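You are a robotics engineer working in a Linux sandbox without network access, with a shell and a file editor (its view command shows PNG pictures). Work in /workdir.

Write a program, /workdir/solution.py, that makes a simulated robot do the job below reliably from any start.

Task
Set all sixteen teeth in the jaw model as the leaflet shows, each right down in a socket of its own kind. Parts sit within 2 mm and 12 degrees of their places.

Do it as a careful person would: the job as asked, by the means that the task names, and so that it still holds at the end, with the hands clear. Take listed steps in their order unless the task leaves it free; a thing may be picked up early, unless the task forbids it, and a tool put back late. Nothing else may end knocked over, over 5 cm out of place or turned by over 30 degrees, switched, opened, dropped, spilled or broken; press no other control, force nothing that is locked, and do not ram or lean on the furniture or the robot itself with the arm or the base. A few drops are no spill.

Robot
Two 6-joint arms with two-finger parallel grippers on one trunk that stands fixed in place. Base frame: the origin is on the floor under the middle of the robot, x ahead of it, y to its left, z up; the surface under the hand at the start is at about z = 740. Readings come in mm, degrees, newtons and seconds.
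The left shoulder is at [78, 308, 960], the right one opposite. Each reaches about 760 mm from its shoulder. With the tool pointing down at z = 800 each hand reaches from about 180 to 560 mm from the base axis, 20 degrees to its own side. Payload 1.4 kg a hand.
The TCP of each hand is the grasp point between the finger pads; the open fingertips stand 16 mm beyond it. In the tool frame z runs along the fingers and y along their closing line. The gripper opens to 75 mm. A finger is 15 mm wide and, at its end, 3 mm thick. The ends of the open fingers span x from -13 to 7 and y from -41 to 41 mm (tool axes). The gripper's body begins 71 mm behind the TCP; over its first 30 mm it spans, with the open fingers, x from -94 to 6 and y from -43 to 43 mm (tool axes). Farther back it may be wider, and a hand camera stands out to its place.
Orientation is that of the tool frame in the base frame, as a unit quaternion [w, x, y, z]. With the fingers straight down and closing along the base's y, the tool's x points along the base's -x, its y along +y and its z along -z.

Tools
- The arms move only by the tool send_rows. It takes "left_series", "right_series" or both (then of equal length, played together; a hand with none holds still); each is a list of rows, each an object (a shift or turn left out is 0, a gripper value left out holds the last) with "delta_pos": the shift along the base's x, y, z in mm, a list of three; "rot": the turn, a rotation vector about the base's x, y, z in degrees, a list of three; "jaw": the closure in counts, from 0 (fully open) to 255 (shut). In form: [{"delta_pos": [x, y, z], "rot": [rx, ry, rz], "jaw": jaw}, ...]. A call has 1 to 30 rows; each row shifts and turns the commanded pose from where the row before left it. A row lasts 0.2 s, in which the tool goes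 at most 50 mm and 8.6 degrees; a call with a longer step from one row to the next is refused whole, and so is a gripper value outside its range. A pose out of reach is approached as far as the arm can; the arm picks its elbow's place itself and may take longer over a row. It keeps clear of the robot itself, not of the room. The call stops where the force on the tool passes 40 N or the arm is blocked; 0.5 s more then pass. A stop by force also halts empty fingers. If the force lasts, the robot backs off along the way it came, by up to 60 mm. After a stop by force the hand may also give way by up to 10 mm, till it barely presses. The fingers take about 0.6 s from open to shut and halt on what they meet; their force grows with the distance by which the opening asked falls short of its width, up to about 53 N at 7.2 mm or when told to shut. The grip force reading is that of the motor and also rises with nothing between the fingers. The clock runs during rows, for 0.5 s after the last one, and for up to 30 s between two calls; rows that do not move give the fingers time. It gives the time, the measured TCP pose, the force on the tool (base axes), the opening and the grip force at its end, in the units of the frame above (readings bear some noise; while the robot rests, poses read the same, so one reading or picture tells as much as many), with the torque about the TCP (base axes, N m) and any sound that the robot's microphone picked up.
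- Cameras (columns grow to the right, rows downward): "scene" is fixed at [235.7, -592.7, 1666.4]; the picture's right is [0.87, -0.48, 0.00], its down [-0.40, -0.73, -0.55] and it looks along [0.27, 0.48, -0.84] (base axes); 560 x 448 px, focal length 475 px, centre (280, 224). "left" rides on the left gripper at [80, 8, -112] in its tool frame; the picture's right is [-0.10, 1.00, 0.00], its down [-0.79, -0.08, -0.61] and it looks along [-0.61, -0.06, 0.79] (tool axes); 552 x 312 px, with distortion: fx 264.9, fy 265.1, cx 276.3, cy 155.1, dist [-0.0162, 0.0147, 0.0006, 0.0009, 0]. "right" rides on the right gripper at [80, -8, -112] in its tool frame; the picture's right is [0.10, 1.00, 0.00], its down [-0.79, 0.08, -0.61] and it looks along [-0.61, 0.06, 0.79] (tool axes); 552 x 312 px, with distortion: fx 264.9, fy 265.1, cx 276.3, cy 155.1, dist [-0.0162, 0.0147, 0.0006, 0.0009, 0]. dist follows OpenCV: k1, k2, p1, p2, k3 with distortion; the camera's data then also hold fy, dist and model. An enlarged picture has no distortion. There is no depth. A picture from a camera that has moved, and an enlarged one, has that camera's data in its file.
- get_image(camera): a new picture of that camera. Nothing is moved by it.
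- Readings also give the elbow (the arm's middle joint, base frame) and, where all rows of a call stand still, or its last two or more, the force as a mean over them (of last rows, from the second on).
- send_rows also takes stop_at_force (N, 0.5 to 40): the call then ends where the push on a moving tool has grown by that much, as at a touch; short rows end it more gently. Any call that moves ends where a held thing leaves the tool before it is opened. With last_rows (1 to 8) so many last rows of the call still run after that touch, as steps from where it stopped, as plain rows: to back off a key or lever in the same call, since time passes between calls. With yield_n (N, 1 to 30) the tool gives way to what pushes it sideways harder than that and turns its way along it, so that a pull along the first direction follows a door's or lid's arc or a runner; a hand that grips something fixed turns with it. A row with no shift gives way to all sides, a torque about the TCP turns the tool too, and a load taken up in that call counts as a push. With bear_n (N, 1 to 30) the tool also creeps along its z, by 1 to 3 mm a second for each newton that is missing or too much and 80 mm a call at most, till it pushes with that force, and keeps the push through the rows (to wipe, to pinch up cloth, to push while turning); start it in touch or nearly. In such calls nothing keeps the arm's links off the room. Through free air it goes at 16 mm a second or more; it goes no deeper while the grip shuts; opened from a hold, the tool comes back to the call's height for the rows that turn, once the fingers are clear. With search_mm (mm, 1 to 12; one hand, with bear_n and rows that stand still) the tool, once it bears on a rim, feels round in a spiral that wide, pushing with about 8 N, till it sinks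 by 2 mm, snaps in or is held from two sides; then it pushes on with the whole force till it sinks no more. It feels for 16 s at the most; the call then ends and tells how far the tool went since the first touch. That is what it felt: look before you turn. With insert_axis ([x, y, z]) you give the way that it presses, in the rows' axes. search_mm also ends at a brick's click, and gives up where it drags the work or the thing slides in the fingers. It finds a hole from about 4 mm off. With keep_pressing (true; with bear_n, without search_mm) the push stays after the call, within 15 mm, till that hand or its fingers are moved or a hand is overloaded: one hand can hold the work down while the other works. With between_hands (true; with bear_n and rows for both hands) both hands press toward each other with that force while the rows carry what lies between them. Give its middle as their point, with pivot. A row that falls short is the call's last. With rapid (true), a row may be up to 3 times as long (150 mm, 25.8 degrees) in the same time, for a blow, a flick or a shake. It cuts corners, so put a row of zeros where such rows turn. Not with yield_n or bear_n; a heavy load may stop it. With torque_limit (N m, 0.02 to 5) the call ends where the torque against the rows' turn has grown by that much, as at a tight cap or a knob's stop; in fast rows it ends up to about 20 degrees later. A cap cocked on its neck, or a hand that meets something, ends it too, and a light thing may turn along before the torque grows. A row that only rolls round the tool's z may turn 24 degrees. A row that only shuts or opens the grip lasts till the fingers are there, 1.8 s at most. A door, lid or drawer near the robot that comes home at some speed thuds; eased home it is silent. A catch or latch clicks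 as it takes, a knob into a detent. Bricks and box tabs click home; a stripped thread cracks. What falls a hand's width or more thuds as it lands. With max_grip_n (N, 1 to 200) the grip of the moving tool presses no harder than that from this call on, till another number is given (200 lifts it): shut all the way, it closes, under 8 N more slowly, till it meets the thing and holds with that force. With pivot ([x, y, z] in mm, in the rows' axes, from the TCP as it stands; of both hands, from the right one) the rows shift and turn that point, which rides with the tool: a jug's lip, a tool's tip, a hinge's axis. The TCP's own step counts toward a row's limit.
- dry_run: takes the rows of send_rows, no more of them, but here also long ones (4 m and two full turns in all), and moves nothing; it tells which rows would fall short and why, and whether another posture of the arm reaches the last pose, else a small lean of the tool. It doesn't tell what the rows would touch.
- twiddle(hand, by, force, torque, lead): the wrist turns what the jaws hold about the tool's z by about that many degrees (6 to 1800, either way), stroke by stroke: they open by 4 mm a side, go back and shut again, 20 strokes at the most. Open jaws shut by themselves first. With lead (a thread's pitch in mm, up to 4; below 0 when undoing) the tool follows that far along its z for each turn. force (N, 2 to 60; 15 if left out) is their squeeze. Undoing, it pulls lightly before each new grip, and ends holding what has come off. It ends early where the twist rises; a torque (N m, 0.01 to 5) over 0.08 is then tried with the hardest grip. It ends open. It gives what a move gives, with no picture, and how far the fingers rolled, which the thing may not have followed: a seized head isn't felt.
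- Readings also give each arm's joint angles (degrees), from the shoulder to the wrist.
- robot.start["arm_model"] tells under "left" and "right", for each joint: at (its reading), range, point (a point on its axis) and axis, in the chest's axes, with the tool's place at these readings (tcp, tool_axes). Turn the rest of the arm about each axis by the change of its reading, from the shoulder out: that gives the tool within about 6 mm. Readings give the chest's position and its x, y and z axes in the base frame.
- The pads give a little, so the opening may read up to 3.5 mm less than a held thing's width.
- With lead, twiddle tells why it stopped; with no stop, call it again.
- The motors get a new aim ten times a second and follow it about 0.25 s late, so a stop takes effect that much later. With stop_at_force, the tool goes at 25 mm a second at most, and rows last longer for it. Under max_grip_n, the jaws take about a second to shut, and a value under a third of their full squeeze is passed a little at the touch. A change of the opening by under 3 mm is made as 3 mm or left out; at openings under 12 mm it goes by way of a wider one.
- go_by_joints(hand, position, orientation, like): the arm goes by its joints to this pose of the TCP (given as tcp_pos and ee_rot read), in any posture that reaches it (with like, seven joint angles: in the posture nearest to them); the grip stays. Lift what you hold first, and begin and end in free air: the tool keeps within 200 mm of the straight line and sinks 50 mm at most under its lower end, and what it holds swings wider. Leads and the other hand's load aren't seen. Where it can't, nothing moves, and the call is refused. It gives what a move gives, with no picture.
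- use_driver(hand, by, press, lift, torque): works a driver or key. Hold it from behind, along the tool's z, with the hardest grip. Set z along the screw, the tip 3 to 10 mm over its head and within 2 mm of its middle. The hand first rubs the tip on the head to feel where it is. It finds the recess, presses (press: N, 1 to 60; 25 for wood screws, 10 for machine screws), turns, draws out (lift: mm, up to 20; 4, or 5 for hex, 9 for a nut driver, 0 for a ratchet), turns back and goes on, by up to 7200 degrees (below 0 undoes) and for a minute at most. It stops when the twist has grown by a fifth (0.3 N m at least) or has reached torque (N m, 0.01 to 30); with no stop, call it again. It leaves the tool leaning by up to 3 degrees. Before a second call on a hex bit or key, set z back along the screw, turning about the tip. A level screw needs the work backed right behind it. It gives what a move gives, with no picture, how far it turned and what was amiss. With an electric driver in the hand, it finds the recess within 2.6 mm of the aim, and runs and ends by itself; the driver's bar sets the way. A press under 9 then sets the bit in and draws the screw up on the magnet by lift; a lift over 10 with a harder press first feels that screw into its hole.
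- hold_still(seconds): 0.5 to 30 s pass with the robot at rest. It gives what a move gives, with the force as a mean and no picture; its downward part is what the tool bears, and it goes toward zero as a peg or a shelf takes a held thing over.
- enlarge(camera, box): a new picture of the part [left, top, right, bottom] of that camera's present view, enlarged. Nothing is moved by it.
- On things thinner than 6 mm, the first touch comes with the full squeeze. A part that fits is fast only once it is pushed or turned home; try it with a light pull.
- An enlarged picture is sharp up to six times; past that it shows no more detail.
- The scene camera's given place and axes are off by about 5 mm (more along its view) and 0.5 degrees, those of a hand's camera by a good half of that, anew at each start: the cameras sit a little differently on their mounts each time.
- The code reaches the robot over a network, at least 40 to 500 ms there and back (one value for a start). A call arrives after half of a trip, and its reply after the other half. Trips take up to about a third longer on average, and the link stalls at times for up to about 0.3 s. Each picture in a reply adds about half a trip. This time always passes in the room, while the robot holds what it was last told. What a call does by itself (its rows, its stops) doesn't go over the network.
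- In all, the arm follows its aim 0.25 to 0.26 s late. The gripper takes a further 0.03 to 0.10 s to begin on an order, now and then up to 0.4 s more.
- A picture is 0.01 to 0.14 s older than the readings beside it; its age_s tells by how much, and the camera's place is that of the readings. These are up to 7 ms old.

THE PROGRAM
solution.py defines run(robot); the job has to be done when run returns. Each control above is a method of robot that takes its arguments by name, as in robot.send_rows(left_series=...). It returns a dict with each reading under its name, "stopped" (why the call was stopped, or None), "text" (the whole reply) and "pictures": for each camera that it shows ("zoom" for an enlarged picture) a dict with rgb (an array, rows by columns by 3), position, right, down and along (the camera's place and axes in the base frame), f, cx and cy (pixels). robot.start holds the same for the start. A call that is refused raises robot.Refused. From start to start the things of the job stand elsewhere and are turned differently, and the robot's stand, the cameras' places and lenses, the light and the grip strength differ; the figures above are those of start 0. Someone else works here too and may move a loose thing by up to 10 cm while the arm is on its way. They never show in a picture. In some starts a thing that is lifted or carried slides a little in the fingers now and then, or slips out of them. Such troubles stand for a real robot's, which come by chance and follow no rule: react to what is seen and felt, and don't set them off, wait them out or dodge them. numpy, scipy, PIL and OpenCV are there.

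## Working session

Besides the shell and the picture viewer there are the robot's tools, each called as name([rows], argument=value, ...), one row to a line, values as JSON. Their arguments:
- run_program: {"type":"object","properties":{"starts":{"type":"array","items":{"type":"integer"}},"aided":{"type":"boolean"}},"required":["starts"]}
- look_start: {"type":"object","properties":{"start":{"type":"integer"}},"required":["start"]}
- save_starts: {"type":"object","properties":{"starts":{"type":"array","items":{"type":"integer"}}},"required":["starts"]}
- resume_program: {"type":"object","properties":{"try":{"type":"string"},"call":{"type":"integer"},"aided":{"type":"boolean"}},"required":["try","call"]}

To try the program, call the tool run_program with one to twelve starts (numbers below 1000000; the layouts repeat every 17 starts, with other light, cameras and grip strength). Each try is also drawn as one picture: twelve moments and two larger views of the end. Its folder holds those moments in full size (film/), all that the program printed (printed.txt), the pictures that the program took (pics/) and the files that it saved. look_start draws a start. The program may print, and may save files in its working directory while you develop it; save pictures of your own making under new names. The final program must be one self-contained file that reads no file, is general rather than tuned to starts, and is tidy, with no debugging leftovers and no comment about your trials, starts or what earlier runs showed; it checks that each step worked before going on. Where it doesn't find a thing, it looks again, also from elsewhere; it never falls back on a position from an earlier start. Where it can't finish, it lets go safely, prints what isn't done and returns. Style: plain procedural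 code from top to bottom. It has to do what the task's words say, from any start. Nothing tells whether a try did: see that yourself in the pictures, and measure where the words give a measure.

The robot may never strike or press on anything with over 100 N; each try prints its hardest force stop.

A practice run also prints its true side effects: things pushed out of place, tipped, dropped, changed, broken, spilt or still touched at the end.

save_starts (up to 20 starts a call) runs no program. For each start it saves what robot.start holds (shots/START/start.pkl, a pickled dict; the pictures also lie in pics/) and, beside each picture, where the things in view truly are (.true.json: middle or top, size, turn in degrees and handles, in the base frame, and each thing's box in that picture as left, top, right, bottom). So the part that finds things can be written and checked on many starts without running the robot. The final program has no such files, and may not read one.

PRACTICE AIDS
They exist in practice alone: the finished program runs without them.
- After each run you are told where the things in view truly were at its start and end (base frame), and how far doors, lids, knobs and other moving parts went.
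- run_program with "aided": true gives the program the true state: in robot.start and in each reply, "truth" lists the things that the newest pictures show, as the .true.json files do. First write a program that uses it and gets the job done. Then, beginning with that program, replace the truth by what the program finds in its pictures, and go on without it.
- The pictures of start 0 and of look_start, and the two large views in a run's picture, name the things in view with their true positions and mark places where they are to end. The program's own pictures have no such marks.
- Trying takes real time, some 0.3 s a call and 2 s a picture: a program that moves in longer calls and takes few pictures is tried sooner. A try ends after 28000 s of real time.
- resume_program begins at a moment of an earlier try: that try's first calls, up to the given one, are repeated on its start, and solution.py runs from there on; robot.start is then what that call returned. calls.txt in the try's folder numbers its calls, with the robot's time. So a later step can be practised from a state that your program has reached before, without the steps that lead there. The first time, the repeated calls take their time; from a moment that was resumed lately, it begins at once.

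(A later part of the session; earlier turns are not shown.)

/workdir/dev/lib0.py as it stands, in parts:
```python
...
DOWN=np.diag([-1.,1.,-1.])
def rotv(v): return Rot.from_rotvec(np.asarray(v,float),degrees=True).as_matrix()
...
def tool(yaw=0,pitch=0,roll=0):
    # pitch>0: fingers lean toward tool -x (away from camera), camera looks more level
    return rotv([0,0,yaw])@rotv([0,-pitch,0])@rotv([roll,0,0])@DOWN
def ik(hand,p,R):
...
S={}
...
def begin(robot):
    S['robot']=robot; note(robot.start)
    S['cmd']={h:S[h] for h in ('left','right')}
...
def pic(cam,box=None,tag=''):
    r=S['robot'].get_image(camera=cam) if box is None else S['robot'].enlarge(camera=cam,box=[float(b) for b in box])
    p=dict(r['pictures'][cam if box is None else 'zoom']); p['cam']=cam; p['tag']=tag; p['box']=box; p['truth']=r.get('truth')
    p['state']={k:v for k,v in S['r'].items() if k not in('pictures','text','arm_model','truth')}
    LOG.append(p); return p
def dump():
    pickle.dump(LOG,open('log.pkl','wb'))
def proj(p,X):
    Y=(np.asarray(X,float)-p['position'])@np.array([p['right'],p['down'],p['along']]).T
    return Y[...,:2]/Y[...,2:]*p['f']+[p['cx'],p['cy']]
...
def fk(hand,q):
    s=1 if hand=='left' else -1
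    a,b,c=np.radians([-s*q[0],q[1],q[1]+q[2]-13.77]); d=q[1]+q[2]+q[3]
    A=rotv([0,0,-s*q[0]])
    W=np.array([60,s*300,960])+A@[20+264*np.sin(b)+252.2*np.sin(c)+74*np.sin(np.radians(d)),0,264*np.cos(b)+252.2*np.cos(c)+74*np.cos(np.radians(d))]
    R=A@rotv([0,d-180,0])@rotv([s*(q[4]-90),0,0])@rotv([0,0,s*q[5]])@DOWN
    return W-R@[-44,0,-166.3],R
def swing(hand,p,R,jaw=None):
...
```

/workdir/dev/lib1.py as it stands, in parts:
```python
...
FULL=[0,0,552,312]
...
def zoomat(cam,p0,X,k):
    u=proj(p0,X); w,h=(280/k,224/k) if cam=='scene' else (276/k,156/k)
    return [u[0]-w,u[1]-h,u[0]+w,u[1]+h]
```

View /workdir/pics/m.png

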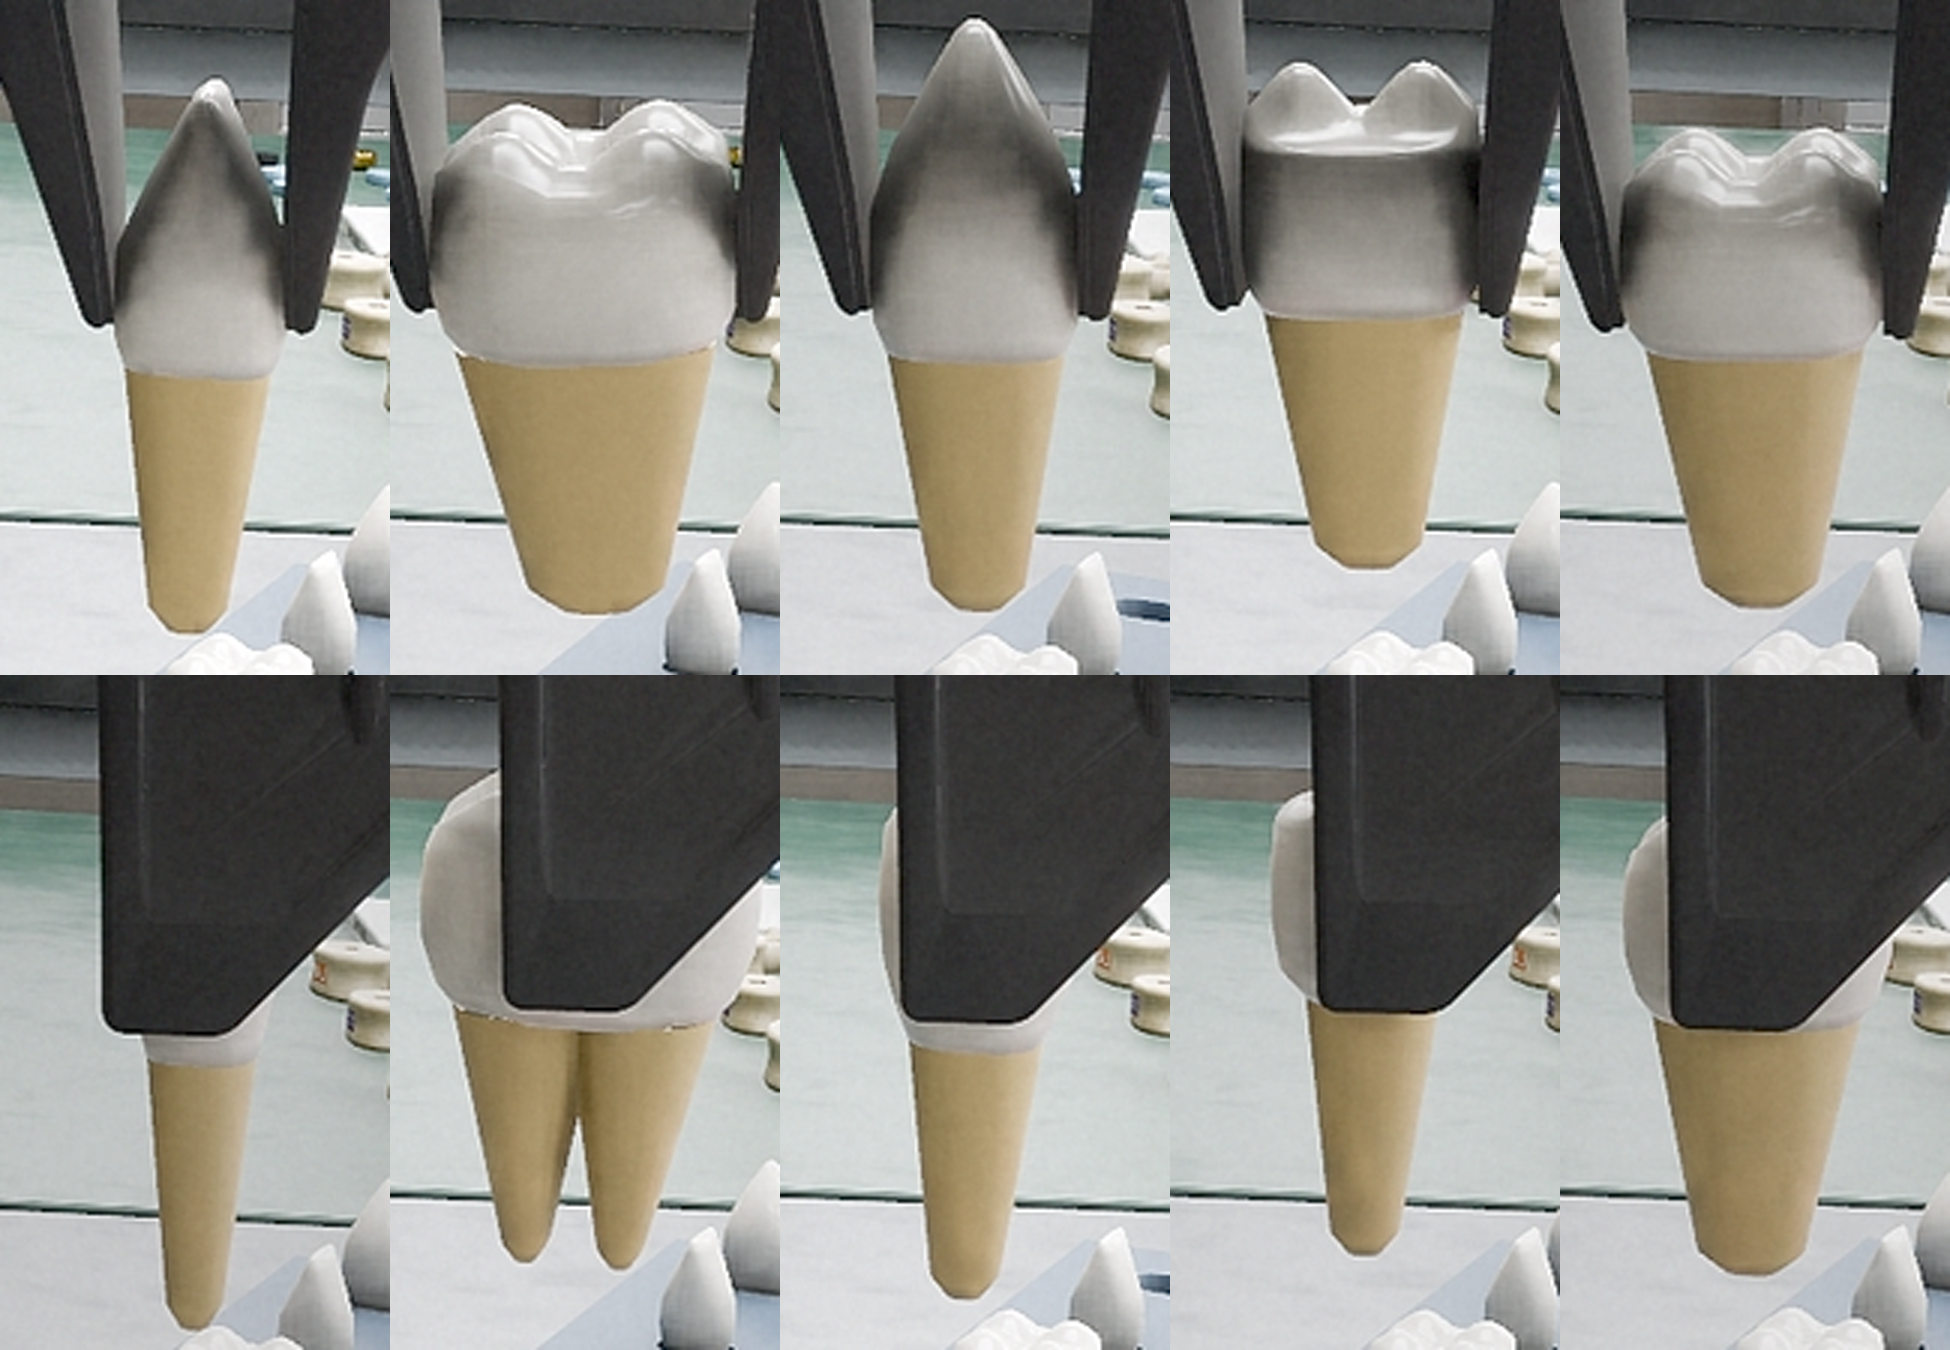

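```bash
cd /workdir/dev; cat > lib2.py <<'EOF'
SK=np.array([[0,10.59,82.42,6.63,8.76,2.89],[5.77,30.97,63.97,6.62,8.75,2.88],[20.49,49.05,37.8,8.08,10.49,2.92],[41.96,61.89,26.42,8.05,11.76,2.91],[64.23,71.58,19.83,8.03,11.71,2.92],[93.74,80.59,15.72,14.78,14.28,2.81],[129.93,90.01,13.24,14.76,14.27,2.8],[162.9,97.47,12.38,11.93,12.64,2.81]])
def topview(p,c,half,z,res=0.5,yaw=0):
    n=int(2*half/res); g=(np.arange(n)-n/2+.5)*res
    V,U=np.meshgrid(g,g)
    a=np.radians(yaw); X=-U; Y=-V
    P=np.stack([c[0]+np.cos(a)*X-np.sin(a)*Y,c[1]+np.sin(a)*X+np.cos(a)*Y,np.full_like(U,z)],-1)
    uv=proj(p,P).astype(np.float32)-0.5
    return cv2.remap(p['rgb'],uv[...,0],uv[...,1],cv2.INTER_CUBIC)
def findjaw(p,res=2.):
    def templ(yaw):
        n=150; im=np.zeros((n,n),np.float32)
        pts=np.r_[SK[::-1,:2]*[1,-1],SK[:,:2]]-[80,0]
        px=lambda P:(n/2-.5-(P@rotv([0,0,yaw])[:2,:2].T)[:,::-1]/res)
        cv2.polylines(im,[np.round(px(pts)*16).astype(np.int32)],False,1,20,shift=4)
        for (x,y,d,a,b,_) in SK:
            for s in (1,-1):
                t=np.linspace(0,6.28,16); P=(np.stack([a*np.cos(t),b*np.sin(t)],1)@rotv([0,0,d])[:2,:2].T+[x-80,y])*[1,s]
                cv2.fillPoly(im,[np.round(px(P)*16).astype(np.int32)],-0.5,shift=4)
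        return im
    top=topview(p,(550,0),450,795,res).astype(np.float32); r,g,b=top.transpose(2,0,1)
    pink=((r>1.15*g)&(r>1.1*b)&(b>.9*g)&(r>130)).astype(np.float32)
    best=max(((lambda m:(m[1],m[3],yaw))(cv2.minMaxLoc(cv2.matchTemplate(pink,templ(yaw),cv2.TM_CCORR))) for yaw in np.arange(-30,30,1.)))
    c=np.array([550-(best[1][1]+75-225)*res,-(best[1][0]+75-225)*res]); R=rotv([0,0,best[2]])[:2,:2]
    print('jaw',best[0],c-R@[80,0],best[2])
    return np.r_[c-R@[80,0],795],best[2]
def reachable(h,p,R):
    q,m=ik(h,p,R); return m>6 and abs(q[3])<85 and abs(q[5])<113 and 6<q[4]<174
EOF
cat > e3.py <<'EOF'
def run(robot):
    begin(robot); rng=np.random.default_rng(1)
    teeth=[t for t in robot.start['truth'] if 'tooth' in t['name']]
    PARK={'left':((200,430,990),tool(45,0)),'right':((200,-430,990),tool(-45,0))}
    try:
        for h in PARK: swing(h,*PARK[h]); pic(h,[184,80,368,184],'fingers')
        sc=pic('scene',None,'scene'); o,yaw=findjaw(sc); J=rotv([0,0,yaw])
        pic('scene',zoomat('scene',sc,o+J@[90,0,0],2.6),'jaw')
        for h,s in (('left',1),('right',-1)):
            ts=[t for t in teeth if (t['centre'][1]>o[1])==(s>0)]; c=np.mean([t['centre'] for t in ts],0); c[2]=776
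            pic('scene',zoomat('scene',sc,c,3),'tray '+h)
            for what,n in (('tray',7),('jaw',13)):
                k=0
                for tries in range(5000):
                    if what=='jaw': aim=o+J@[rng.uniform(10,110),rng.uniform(-30,30)+s*30,0]
                    else: aim=c+[rng.uniform(-25,25),rng.uniform(-50,50),0]
                    R=tool(rng.uniform(-120,120),rng.uniform(-20,35),rng.uniform(-10,10))
                    ray=R@[-.42,0,.91]; cam=aim-ray*rng.uniform(190,290); p=cam-R@[80,8*s,-112]
                    if p[2]<880 or cam[2]<900 or (p+R@[-94,0,-71])[2]<900 or not reachable(h,p,R): continue
                    q0=ik(h,*S['cmd'][h])[0]; q1=ik(h,p,R)[0]
                    if min(fk(h,q0+(q1-q0)*t)[0][2] for t in np.linspace(0,1,20))<870: continue
                    swing(h,p,R); pic(h,FULL,what); k+=1
                    if k==n: break
            if h=='right':
                for y in (0,90):
                    d=sc['position']-[330,-250,900]; a=np.degrees(np.arctan2(d[1],d[0]))
                    R=rotv([0,0,(a+y+90)%180-90])@DOWN
                    if reachable(h,(330,-250,900),R): swing(h,(330,-250,900),R); pic('scene',zoomat('scene',sc,(350,-250,980),2.5),'gripper')
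            swing(h,*PARK[h])
        swing('left',(300,130,960),tool(-90,52),jaw=0)
        for y in (0,90):
            swing('right',(300,-230,880),tool(y)); pic('left',FULL,'gripper'); pic('left',[138,70,414,226],'gripper')
    finally: dump()
EOF
cat lib0.py lib1.py lib2.py e3.py > ../solution.py; python3 - <<'EOF'
exec(open('lib0.py').read()+open('lib1.py').read())
print(ik('left',(300,130,960),tool(-90,52)),ik('left',(200,430,990),tool(45,0)))
for y in (0,90): print(ik('right',(300,-230,880),tool(y)))
EOF
```

```text
(array([ 15.38577605,  -9.00199607, 125.04760772,  45.19741601,
        40.55612068, -65.91705232]), np.float64(224.68976724779947)) (array([-43.27591491,  -8.06042771, 109.806224  ,  78.25420371,
        90.        ,   1.72408509]), np.float64(170.80466410434536))
(array([ 13.84620841,   8.97295116, 118.27343589,  52.75361295,
        90.        ,  13.84620841]), np.float64(200.047968385415))
(array([ 25.40771811,   3.38716017, 124.5470351 ,  52.06580473,
        90.        , -64.59228189]), np.float64(222.83311897256124))
```

run_program(starts=[0,2,7,16], aided=true)

```text
start 0: the program ran to its end; ended at 212 s after 101 calls; force stops 0; side effects: none; picture: runs/008_start0/film.png
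truly, at the start (base frame, mm): incisor tooth middle [396.0, -395.0, 776.0], turned -74.0 degrees; incisor tooth middle [567.0, 264.0, 776.0], turned -91.0 degrees; incisor tooth middle [632.0, 204.0, 776.0], turned -91.0 degrees; incisor tooth middle [443.0, -321.0, 776.0], turned -74.0 degrees; canine tooth middle [635.0, 320.0, 778.0], turned -91.0 degrees; canine tooth middle [413.0, -451.0, 778.0], turned -74.0 degrees; premolar tooth middle [566.0, 206.0, 774.0], turned -91.0 degrees; premolar tooth middle [363.0, -284.0, 774.0], turned -74.0 degrees; premolar tooth middle [460.0, -376.0, 774.0], turned -74.0 degrees; premolar tooth middle [630.0, 146.0, 774.0], turned -91.0 degrees; molar tooth middle [569.0, 322.0, 773.0], turned -91.0 degrees; molar tooth middle [476.0, -432.0, 773.0], turned -74.0 degrees; molar tooth middle [380.0, -339.0, 773.0], turned -74.0 degrees; molar tooth middle [633.0, 262.0, 773.0], turned -91.0 degrees; wisdom tooth middle [427.0, -265.0, 772.0], turned -74.0 degrees; wisdom tooth middle [564.0, 148.0, 772.0], turned -91.0 degrees
truly, at the end (base frame, mm): incisor tooth middle [396.0, -395.0, 776.0], turned -74.0 degrees; incisor tooth middle [567.0, 264.0, 776.0], turned -91.0 degrees; incisor tooth middle [632.0, 204.0, 776.0], turned -91.0 degrees; incisor tooth middle [443.0, -321.0, 776.0], turned -74.0 degrees; canine tooth middle [635.0, 320.0, 778.0], turned -91.0 degrees; canine tooth middle [413.0, -451.0, 778.0], turned -74.0 degrees; premolar tooth middle [566.0, 206.0, 774.0], turned -91.0 degrees; premolar tooth middle [363.0, -284.0, 774.0], turned -74.0 degrees; premolar tooth middle [460.0, -376.0, 774.0], turned -74.0 degrees; premolar tooth middle [630.0, 146.0, 774.0], turned -91.0 degrees; molar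 tooth middle [569.0, 322.0, 773.0], turned -91.0 degrees; molar tooth middle [476.0, -432.0, 773.0], turned -74.0 degrees; molar tooth middle [380.0, -339.0, 773.0], turned -74.0 degrees; molar tooth middle [633.0, 262.0, 773.0], turned -91.0 degrees; wisdom tooth middle [427.0, -265.0, 772.0], turned -74.0 degrees; wisdom tooth middle [564.0, 148.0, 772.0], turned -91.0 degrees
 0.5] [-0.2 -0.1 -0.6] gap 75.0 0.2 None 91.2
swing right [ 401.3 -325.   926.5] err [-2.2  1.7  2.1] [ 0.2 -0.1 -0. ] gap 75.0 0.0 None 96.5
swing right [ 423.8 -288.6  921.6] err [-0.6  0.3 -0.3] [-0.3  0.3  0.5] gap 75.0 0.2 None 103.5
swing right [ 390.1 -326.   901.6] err [-0.3 -0.6 -0.9] [-0.   0.2 -0.4] gap 75.0 0.2 None 110.8
swing right [ 337.9 -315.6  896.3] err [ 0.3 -0.2 -0.7] [-0.2  0.4  0.3] gap 75.0 0.0 None 115.4
swing right [ 414.4 -290.2  917.7] err [0.6 0.4 0.3] [ 0.1  0.1 -0.1] gap 75.0 0.2 None 119.8
swing right [ 348.9 -369.2  902.8] err [ 1.  -1.3 -0.7] [ 0.2 -0.   0.1] gap 75.0 0.0 None 124.1
swing right [ 396.4 -359.3  900.2] err [ 0.7 -1.4  0.7] [ 0.1 -0.2 -0.2] gap 75.0 0.1 None 127.8
swing right [ 472.2 -146.5  925.9] err [-1.4 -1.7  2. ] [-0.3 -0.3  0.2] gap 75.0 0.0 None 130.9
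swing right [ 508.2 -116.6  884.3] err [ 1.7 -2.3 -2.1] [-0.3  0.4 -0.2] gap 75.0 0.2 None 134.2
swing right [486.7 -57.6 904.3] err [ 1.1 -0.9  2.3] [0.1 0.1 0.1] gap 75.0 0.0 None 137.7
swing right [ 509.3 -116.3  890.1] err [ 0.2 -0.   1.7] [ 0.2 -0.4 -0.1] gap 75.0 0.1 None 143.4
swing right [460.8 -99.7 914.8] err [ 0.6 -0.5 -2. ] [-0.1  0.4  0.1] gap 75.0 0.1 None 148.8
swing right [ 451.8 -113.7  919.2] err [-0.1 -1.9 -1.9] [-0.2  0.2  0.1] gap 75.0 0.2 None 150.5
swing right [523.4 -64.1 910.3] err [ 1.  -0.4  2.1] [-0.1 -0.2  0.2] gap 75.0 0.2 None 155.8
swing right [ 518.9 -175.8  900.9] err [ 0.7  0.  -3.1] [-0.2  0.5  0.2] gap 75.0 0.1 None 163.2
swing right [483.9 -61.4 894. ] err [ 1.4 -1.1 -0.6] [0.1 0.3 0.4] gap 75.0 0.1 None 168.8
swing right [ 471.  -126.7  887.6] err [-0.1 -0.1 -1.7] [-0.4  0.4 -0.2] gap 75.0 0.0 None 172.5
swing right [ 527.  -166.4  917.3] err [-1.2  0.9  2.4] [ 0.3 -0.3  0.2] gap 75.0 0.0 None 177.1
swing right [ 510.2 -121.9  902.8] err [ 0.2 -2.   2.9] [-0.2 -0.3 -0. ] gap 75.0 0.1 None 179.1
swing right [ 513.  -167.1  906.3] err [ 0.1 -0.3 -1.1] [ 0.1  0.7 -0.1] gap 75.0 0.1 None 183.6
swing right [ 330 -250  900] err [ 1.5 -0.6 -0.7] [-0.1  0.1 -0.1] gap 75.0 0.1 None 187.1
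swing right [ 330 -250  900] err [ 1.4 -1.6  0.9] [-0.1 -0.1  0.3] gap 75.0 0.1 None 191.4
swing right [ 200 -430  990] err [ 2.2 -0.5 -1.7] [ 0.4  0.4 -0. ] gap 75.0 0.0 None 196.2
swing left [300 130 960] err [ 1.  -1.2  0.4] [0.2 0.1 0.3] gap 75.0 0.0 None 201.1
swing right [ 300 -230  880] err [ 0.7 -1.8  2.7] [0.3 0.  0. ] gap 75.0 0.0 None 206.1
swing right [ 300 -230  880] err [-0.1 -1.5  1.3] [ 0.   0.2 -0.3] gap 75.0 0.1 None 211.1

start 2: the program ran to its end; ended at 202 s after 103 calls; force stops 0; side effects: none; picture: runs/008_start2/film.png
truly, at the start (base frame, mm): incisor tooth middle [474.0, -309.0, 776.0], turned -80.0 degrees; incisor tooth middle [503.0, 351.0, 776.0], turned -79.0 degrees; incisor tooth middle [579.0, 306.0, 776.0], turned -79.0 degrees; incisor tooth middle [528.0, -240.0, 776.0], turned -79.0 degrees; canine tooth middle [557.0, 420.0, 778.0], turned -79.0 degrees; canine tooth middle [484.0, -366.0, 778.0], turned -79.0 degrees; premolar tooth middle [514.0, 294.0, 774.0], turned -79.0 degrees; premolar tooth middle [453.0, -195.0, 774.0], turned -79.0 degrees; premolar tooth middle [539.0, -297.0, 774.0], turned -79.0 degrees; premolar tooth middle [589.0, 249.0, 774.0], turned -79.0 degrees; molar tooth middle [492.0, 408.0, 773.0], turned -79.0 degrees; molar tooth middle [549.0, -354.0, 773.0], turned -79.0 degrees; molar tooth middle [463.0, -252.0, 773.0], turned -79.0 degrees; molar tooth middle [568.0, 363.0, 773.0], turned -79.0 degrees; wisdom tooth middle [518.0, -183.0, 772.0], turned -79.0 degrees; wisdom tooth middle [524.0, 237.0, 772.0], turned -79.0 degrees
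truly, at the end (base frame, mm): incisor tooth middle [474.0, -309.0, 776.0], turned -80.0 degrees; incisor tooth middle [503.0, 351.0, 776.0], turned -79.0 degrees; incisor tooth middle [579.0, 306.0, 776.0], turned -79.0 degrees; incisor tooth middle [528.0, -240.0, 776.0], turned -79.0 degrees; canine tooth middle [557.0, 420.0, 778.0], turned -79.0 degrees; canine tooth middle [484.0, -366.0, 778.0], turned -79.0 degrees; premolar tooth middle [514.0, 294.0, 774.0], turned -79.0 degrees; premolar tooth middle [453.0, -195.0, 774.0], turned -79.0 degrees; premolar tooth middle [539.0, -297.0, 774.0], turned -79.0 degrees; premolar tooth middle [589.0, 249.0, 774.0], turned -79.0 degrees; molar tooth middle [492.0, 408.0, 773.0], turned -79.0 degrees; molar tooth middle [549.0, -354.0, 773.0], turned -79.0 degrees; molar tooth middle [463.0, -252.0, 773.0], turned -79.0 degrees; molar tooth middle [568.0, 363.0, 773.0], turned -79.0 degrees; wisdom tooth middle [518.0, -183.0, 772.0], turned -79.0 degrees; wisdom tooth middle [524.0, 237.0, 772.0], turned -79.0 degrees
30 990] err [ 1.3  0.9 -0.1] [ 0.1  0.  -0.2] gap 74.9 0.1 None 97.1
swing right [ 462.8 -315.3  920.7] err [-0.3  1.   1.4] [-0.4 -0.2 -0.4] gap 74.9 0.1 None 101.2
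swing right [ 489.3 -291.3  893.9] err [0.2 1.3 2.2] [ 0.1 -0.2  0.1] gap 74.9 0.1 None 104.5
swing right [ 497.  -272.3  901.8] err [-0.7 -0.9 -2.8] [-0.   0.5 -0.3] gap 74.9 0.1 None 108.9
swing right [ 534.9 -265.9  894.4] err [-1.6 -0.2  0.9] [ 0.1 -0.2  0.3] gap 74.9 0.1 None 115.8
swing right [ 524.5 -327.6  892.1] err [-1.8 -0.4 -3.8] [ 0.1  0.5 -0.6] gap 74.9 0.1 None 124.9
swing right [ 493.7 -128.7  892.8] err [-0.7 -0.   2. ] [ 0.2  0.2 -0.2] gap 74.9 0.0 None 134.8
swing right [ 472.7 -258.6  886.1] err [-1.6  1.4 -1.8] [-0.3  0.3  0.1] gap 74.9 0.1 None 140.1
swing right [528.8 -62.1 907.8] err [-0.5 -0.5  0.9] [-0.3  0.1 -0.5] gap 74.9 0.1 None 142.5
swing right [541.7  17.2 886.3] err [ 1.3 -1.3  0.1] [ 0.   0.2 -0. ] gap 74.9 0.0 None 146.2
swing right [500.7 -52.9 908.8] err [-1.7  1.4 -3.6] [-0.5  0.3  0. ] gap 74.9 0.0 None 149.4
swing right [524.5 -83.1 893. ] err [-1.2  2.1 -1.2] [-0.1  0.2 -0.2] gap 74.9 0.1 None 152.1
swing right [511.  -30.2 900.8] err [-1.2 -1.  -4.7] [-0.1  0.8 -0.2] gap 74.9 0.2 None 155.1
swing right [531.6 -41.9 897. ] err [-1.9 -0.1 -0.4] [-0.5 -0.  -0. ] gap 74.9 0.1 None 156.5
swing right [541.4 -21.  884.3] err [-0.4 -2.   2.2] [ 0.3 -0.4 -0.4] gap 74.9 0.1 None 158.3
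swing right [501.8  -7.6 914.8] err [-0.7 -0.4 -1.1] [-0.   0.2  0.1] gap 74.9 0.1 None 161.3
swing right [494.5 -24.7 919.2] err [-2.3  0.1 -3.5] [-0.5  0.5 -0. ] gap 74.9 0.1 None 163.1
swing right [502.8 -43.  887.6] err [-1.3  0.7 -2.9] [-0.3  0.3 -0.3] gap 74.9 0.0 None 166.3
swing right [552.5 -66.3 906.3] err [-2.3  1.3  2.6] [ 0.1 -0.3 -0.1] gap 74.9 0.1 None 168.5
swing right [516.1   4.2 898.9] err [-1.3  0.3 -0.2] [0.2 0.1 0.3] gap 74.9 0.1 None 171.4
swing right [508.8 -37.4 880.5] err [-1.8  0.9 -3.4] [-0.5  0.2 -0.5] gap 74.9 0.0 None 174.0
swing right [ 330 -250  900] err [0.1 0.9 0.3] [-0.2  0.3  0.5] gap 74.9 0.2 None 178.5
swing right [ 330 -250  900] err [-0.7 -1.9  0.3] [ 0.  -0.2 -0.6] gap 74.9 0.0 None 182.5
swing right [ 200 -430  990] err [ 0.7 -0.7 -0.5] [-0.2  0.2  0.4] gap 74.9 0.1 None 187.1
swing left [300 130 960] err [0.4 0.5 0.6] [ 0.2 -0.   0.4] gap 74.9 0.0 None 191.9
swing right [ 300 -230  880] err [-0.6  0.2  0.6] [ 0.   0.  -0.1] gap 74.9 0.0 None 196.6
swing right [ 300 -230  880] err [-1.6  0.3 -0.6] [ 0.1  0.1 -0.4] gap 74.9 0.1 None 200.9

start 7: the program ran to its end; ended at 199 s after 102 calls; force stops 0; side effects: none; picture: runs/008_start7/film.png
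truly, at the start (base frame, mm): incisor tooth middle [438.0, -206.0, 776.0], turned -88.0 degrees; incisor tooth middle [424.0, 443.0, 776.0], turned -41.0 degrees; incisor tooth middle [511.0, 454.0, 776.0], turned -41.0 degrees; incisor tooth middle [503.0, -146.0, 776.0], turned -88.0 degrees; canine tooth middle [424.0, 531.0, 778.0], turned -41.0 degrees; canine tooth middle [440.0, -264.0, 778.0], turned -88.0 degrees; premolar tooth middle [467.0, 404.0, 774.0], turned -41.0 degrees; premolar tooth middle [435.0, -90.0, 774.0], turned -88.0 degrees; premolar tooth middle [504.0, -204.0, 774.0], turned -88.0 degrees; premolar tooth middle [555.0, 416.0, 774.0], turned -41.0 degrees; molar tooth middle [380.0, 481.0, 773.0], turned -41.0 degrees; molar tooth middle [506.0, -262.0, 773.0], turned -88.0 degrees; molar tooth middle [437.0, -148.0, 773.0], turned -88.0 degrees; molar tooth middle [467.0, 492.0, 773.0], turned -41.0 degrees; wisdom tooth middle [501.0, -88.0, 772.0], turned -88.0 degrees; wisdom tooth middle [511.0, 366.0, 772.0], turned -41.0 degrees
truly, at the end (base frame, mm): incisor tooth middle [438.0, -206.0, 776.0], turned -88.0 degrees; incisor tooth middle [424.0, 443.0, 776.0], turned -41.0 degrees; incisor tooth middle [511.0, 454.0, 776.0], turned -41.0 degrees; incisor tooth middle [503.0, -146.0, 776.0], turned -88.0 degrees; canine tooth middle [424.0, 531.0, 778.0], turned -41.0 degrees; canine tooth middle [440.0, -264.0, 778.0], turned -88.0 degrees; premolar tooth middle [467.0, 404.0, 774.0], turned -41.0 degrees; premolar tooth middle [435.0, -90.0, 774.0], turned -88.0 degrees; premolar tooth middle [504.0, -204.0, 774.0], turned -88.0 degrees; premolar tooth middle [555.0, 416.0, 774.0], turned -41.0 degrees; molar tooth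 middle [380.0, 481.0, 773.0], turned -41.0 degrees; molar tooth middle [506.0, -262.0, 773.0], turned -88.0 degrees; molar tooth middle [437.0, -148.0, 773.0], turned -88.0 degrees; molar tooth middle [467.0, 492.0, 773.0], turned -41.0 degrees; wisdom tooth middle [501.0, -88.0, 772.0], turned -88.0 degrees; wisdom tooth middle [511.0, 366.0, 772.0], turned -41.0 degrees
90] err [ 1.3  0.4 -1. ] [-0.1 -0.  -0.3] gap 74.9 0.0 None 106.2
swing right [ 415.5 -157.1  908.9] err [-1.4 -0.1  0.5] [-0.1  0.4 -0. ] gap 74.9 0.1 None 111.8
swing right [ 452.6 -207.   887. ] err [-0.   0.3  1.7] [-0.2 -0.2  0. ] gap 74.9 0.0 None 117.0
swing right [ 444.8 -124.2  911. ] err [-0.3 -0.7 -1.8] [-0.1  0.3  0.2] gap 74.9 0.0 None 121.3
swing right [ 424.  -183.4  880.8] err [-0.2  0.7 -1.3] [-0.6  0.4  0.1] gap 74.9 0.1 None 123.9
swing right [ 476.4 -182.5  909.2] err [-0.  -0.9 -0.7] [0.  0.  0.1] gap 74.9 0.1 None 127.5
swing right [ 480.3 -228.6  914.6] err [ 0.2 -0.   2.4] [ 0.1 -0.3  0.2] gap 74.9 0.2 None 129.8
swing right [ 428.8 -236.4  919.3] err [-0.3 -0.1 -1.5] [ 0.   0.2 -0.3] gap 74.9 0.0 None 135.7
swing right [514.3  29.7 887.8] err [ 0.9 -1.1  3. ] [-0.2 -0.4 -0.4] gap 74.9 0.1 None 139.3
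swing right [440.3  51.5 900.1] err [ 0.6 -1.4 -2.8] [-0.3  0.7  0.1] gap 74.9 0.1 None 142.7
swing right [458.4  12.3 911.1] err [-0.1  0.5  2.2] [ 0.1 -0.4 -0.3] gap 74.9 0.0 None 144.9
swing right [454.9  15.  912.9] err [ 0.   0.6 -0.3] [-0.  -0.2 -0. ] gap 74.9 0.2 None 146.5
swing right [468.6  18.9 887.5] err [-1.5  0.5 -4.2] [-0.4  0.7  0.2] gap 74.9 0.0 None 148.6
swing right [434.8  79.2 900.4] err [ 0.3 -1.1 -3.1] [-0.4  0.3  0. ] gap 74.9 0.0 None 151.3
swing right [482.5  35.3 894.4] err [ 0.2 -0.3 -0.1] [-0.2  0.  -0.1] gap 74.9 0.1 None 153.1
swing right [481.5  39.8 907.8] err [ 0.3 -0.4  2.6] [ 0.4 -0.1 -0.2] gap 74.9 0.2 None 156.3
swing right [451.3  40.4 908.8] err [ 0.3  0.1 -1.6] [-0.5  0.1  0.2] gap 74.9 0.1 None 158.2
swing right [478.6  10.3 893. ] err [-0.2 -0.3 -0.9] [-0.1  0.2 -0.2] gap 74.9 0.2 None 160.9
swing right [460.   70.5 900.8] err [ 0.  -0.7  0.1] [-0.   0.1  0.3] gap 74.9 0.0 None 164.0
swing right [482.1  62.2 897. ] err [-1.2 -0.7 -4.4] [-0.7  0.4 -0.1] gap 74.9 0.1 None 165.6
swing right [486.6  79.5 884.3] err [-0.4  1.7  2.4] [ 0.2 -0.2 -0. ] gap 74.9 0.1 None 167.7
swing right [ 330 -250  900] err [ 1.9  0.6 -0.9] [0.  0.3 0.1] gap 74.9 0.1 None 173.8
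swing right [ 330 -250  900] err [ 0.3 -0.1  0.8] [-0.1 -0.1 -0.3] gap 74.9 0.0 None 178.0
swing right [ 200 -430  990] err [ 1.5  0.1 -0.3] [-0.1  0.   0.3] gap 74.9 0.0 None 183.2
swing left [300 130 960] err [ 1.3  0.  -1.3] [ 0.2 -0.1  0.3] gap 74.9 0.1 None 188.1
swing right [ 300 -230  880] err [0.2 0.3 0.8] [ 0.   0.2 -0.1] gap 74.9 0.0 None 192.9
swing right [ 300 -230  880] err [ 0.2 -0.1 -0.8] [ 0.   0.2 -0.3] gap 74.9 0.1 None 197.6

start 16: the program ran to its end; ended at 183 s after 102 calls; force stops 0; side effects: none; picture: runs/008_start16/film.png
truly, at the start (base frame, mm): incisor tooth middle [382.0, -367.0, 776.0], turned -120.0 degrees; incisor tooth middle [510.0, 288.0, 776.0], turned -127.0 degrees; incisor tooth middle [528.0, 202.0, 776.0], turned -127.0 degrees; incisor tooth middle [469.0, -349.0, 776.0], turned -120.0 degrees; canine tooth middle [598.0, 294.0, 778.0], turned -127.0 degrees; canine tooth middle [354.0, -417.0, 778.0], turned -120.0 degrees; premolar tooth middle [475.0, 242.0, 774.0], turned -127.0 degrees; premolar tooth middle [440.0, -266.0, 774.0], turned -120.0 degrees; premolar tooth middle [440.0, -400.0, 774.0], turned -120.0 degrees; premolar tooth middle [493.0, 156.0, 774.0], turned -127.0 degrees; molar tooth middle [546.0, 334.0, 773.0], turned -127.0 degrees; molar tooth middle [411.0, -450.0, 773.0], turned -120.0 degrees; molar tooth middle [411.0, -316.0, 773.0], turned -120.0 degrees; molar tooth middle [563.0, 248.0, 773.0], turned -127.0 degrees; wisdom tooth middle [498.0, -299.0, 772.0], turned -120.0 degrees; wisdom tooth middle [440.0, 196.0, 772.0], turned -127.0 degrees
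truly, at the end (base frame, mm): incisor tooth middle [382.0, -367.0, 776.0], turned -120.0 degrees; incisor tooth middle [510.0, 288.0, 776.0], turned -127.0 degrees; incisor tooth middle [528.0, 202.0, 776.0], turned -127.0 degrees; incisor tooth middle [469.0, -349.0, 776.0], turned -120.0 degrees; canine tooth middle [598.0, 294.0, 778.0], turned -127.0 degrees; canine tooth middle [354.0, -417.0, 778.0], turned -120.0 degrees; premolar tooth middle [475.0, 242.0, 774.0], turned -127.0 degrees; premolar tooth middle [440.0, -266.0, 774.0], turned -120.0 degrees; premolar tooth middle [440.0, -400.0, 774.0], turned -120.0 degrees; premolar tooth middle [493.0, 156.0, 774.0], turned -127.0 degrees; molar tooth middle [546.0, 334.0, 773.0], turned -127.0 degrees; molar tooth middle [411.0, -450.0, 773.0], turned -120.0 degrees; molar tooth middle [411.0, -316.0, 773.0], turned -120.0 degrees; molar tooth middle [563.0, 248.0, 773.0], turned -127.0 degrees; wisdom tooth middle [498.0, -299.0, 772.0], turned -120.0 degrees; wisdom tooth middle [440.0, 196.0, 772.0], turned -127.0 degrees
] err [ 1.5 -2.   0.9] [-0.  -0.3 -0.1] gap 74.9 0.1 None 78.3
swing right [ 392.2 -461.3  896.6] err [-1.3 -0.6  1.3] [-0.   0.2 -0.2] gap 74.9 0.0 None 83.2
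swing right [ 421.6 -260.3  903. ] err [ 0.6  0.2 -0.2] [ 0.4 -0.2 -0. ] gap 74.9 0.0 None 92.2
swing right [ 392.8 -401.   910.3] err [-0.3  0.8 -1.4] [-0.2  0.6  0.1] gap 74.9 0.1 None 98.9
swing right [ 407.4 -362.   901.5] err [-0.6 -1.   0.3] [ 0.  -0.1  0.2] gap 74.9 0.0 None 101.5
swing right [ 419.8 -307.7  891.8] err [ 0.3  0.9 -1.1] [0.2 0.3 0. ] gap 74.9 0.0 None 103.4
swing right [ 364.5 -383.3  887.4] err [0.6 0.6 0.3] [-0.3  0.5 -0.1] gap 74.9 0.1 None 107.7
swing right [ 414.5 -386.9  920.4] err [0.4 0.5 1.2] [ 0.2 -0.3 -0.2] gap 74.9 0.0 None 110.9
swing right [474.4 -68.6 915.3] err [0.3 0.7 1.9] [0.4 0.1 0. ] gap 74.9 0.1 None 116.3
swing right [ 480.4 -110.2  921.8] err [-1.2  1.4  2.3] [ 0.1 -0.3 -0. ] gap 74.9 0.1 None 118.2
swing right [ 493.3 -145.1  897. ] err [-0.2  0.1 -1.5] [-0.2  0.4  0.1] gap 74.9 0.2 None 121.8
swing right [ 476.1 -152.7  925.9] err [0.  0.2 2. ] [ 0.1 -0.4 -0.1] gap 74.9 0.1 None 124.9
swing right [ 510.4 -121.   884.3] err [-0.1 -1.7 -2.8] [-0.1  0.6 -0.4] gap 74.9 0.2 None 127.3
swing right [489.6 -61.7 904.3] err [-0.3 -0.2  1.7] [0.5 0.1 0.2] gap 74.9 0.1 None 130.0
swing right [ 513.  -122.6  890.1] err [ 0.8 -0.2  1.8] [-0.1 -0.   0.1] gap 74.9 0.1 None 135.1
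swing right [ 464.1 -104.7  914.8] err [ 0.3 -0.3 -2.3] [-0.3  0.6  0.4] gap 74.9 0.0 None 139.8
swing right [ 455.3 -119.2  919.2] err [-0.5  0.7 -2.1] [-0.3  0.3  0.2] gap 74.9 0.1 None 140.8
swing right [525.4 -70.1 910.3] err [-0.4  0.5 -0.2] [ 0.1 -0.1  0.2] gap 74.9 0.0 None 145.5
swing right [ 521.5 -182.   900.9] err [-0.9  1.5 -3.8] [-0.4  0.6  0.2] gap 74.9 0.0 None 152.2
swing right [486.2 -66.5 894. ] err [-1.4 -1.5 -2. ] [-0.   0.9  0.3] gap 74.9 0.1 None 157.0
swing right [ 472.7 -132.9  887.6] err [-0.6 -0.2 -0.8] [-0.2  0.3 -0. ] gap 74.9 0.0 None 159.9
swing right [ 330 -250  900] err [-1.   0.7 -0.3] [0.4 0.3 0.2] gap 74.9 0.1 None 161.8
swing right [ 330 -250  900] err [-0.8  1.  -0.6] [0.1 0.3 0.5] gap 74.9 0.0 None 165.6
swing right [ 200 -430  990] err [-0.7 -0.9 -0.5] [-0.3  0.5 -0. ] gap 74.9 0.0 None 169.5
swing left [300 130 960] err [ 1.9 -0.1  2.9] [-0.2 -0.4 -0. ] gap 74.9 0.0 None 174.3
swing right [ 300 -230  880] err [ 0.4 -0.4  2.8] [ 0.2 -0.1 -0.2] gap 74.9 0.1 None 178.8
swing right [ 300 -230  880] err [0.7 0.3 0.1] [-0.2  0.1 -0.2] gap 74.9 0.0 None 182.6
```

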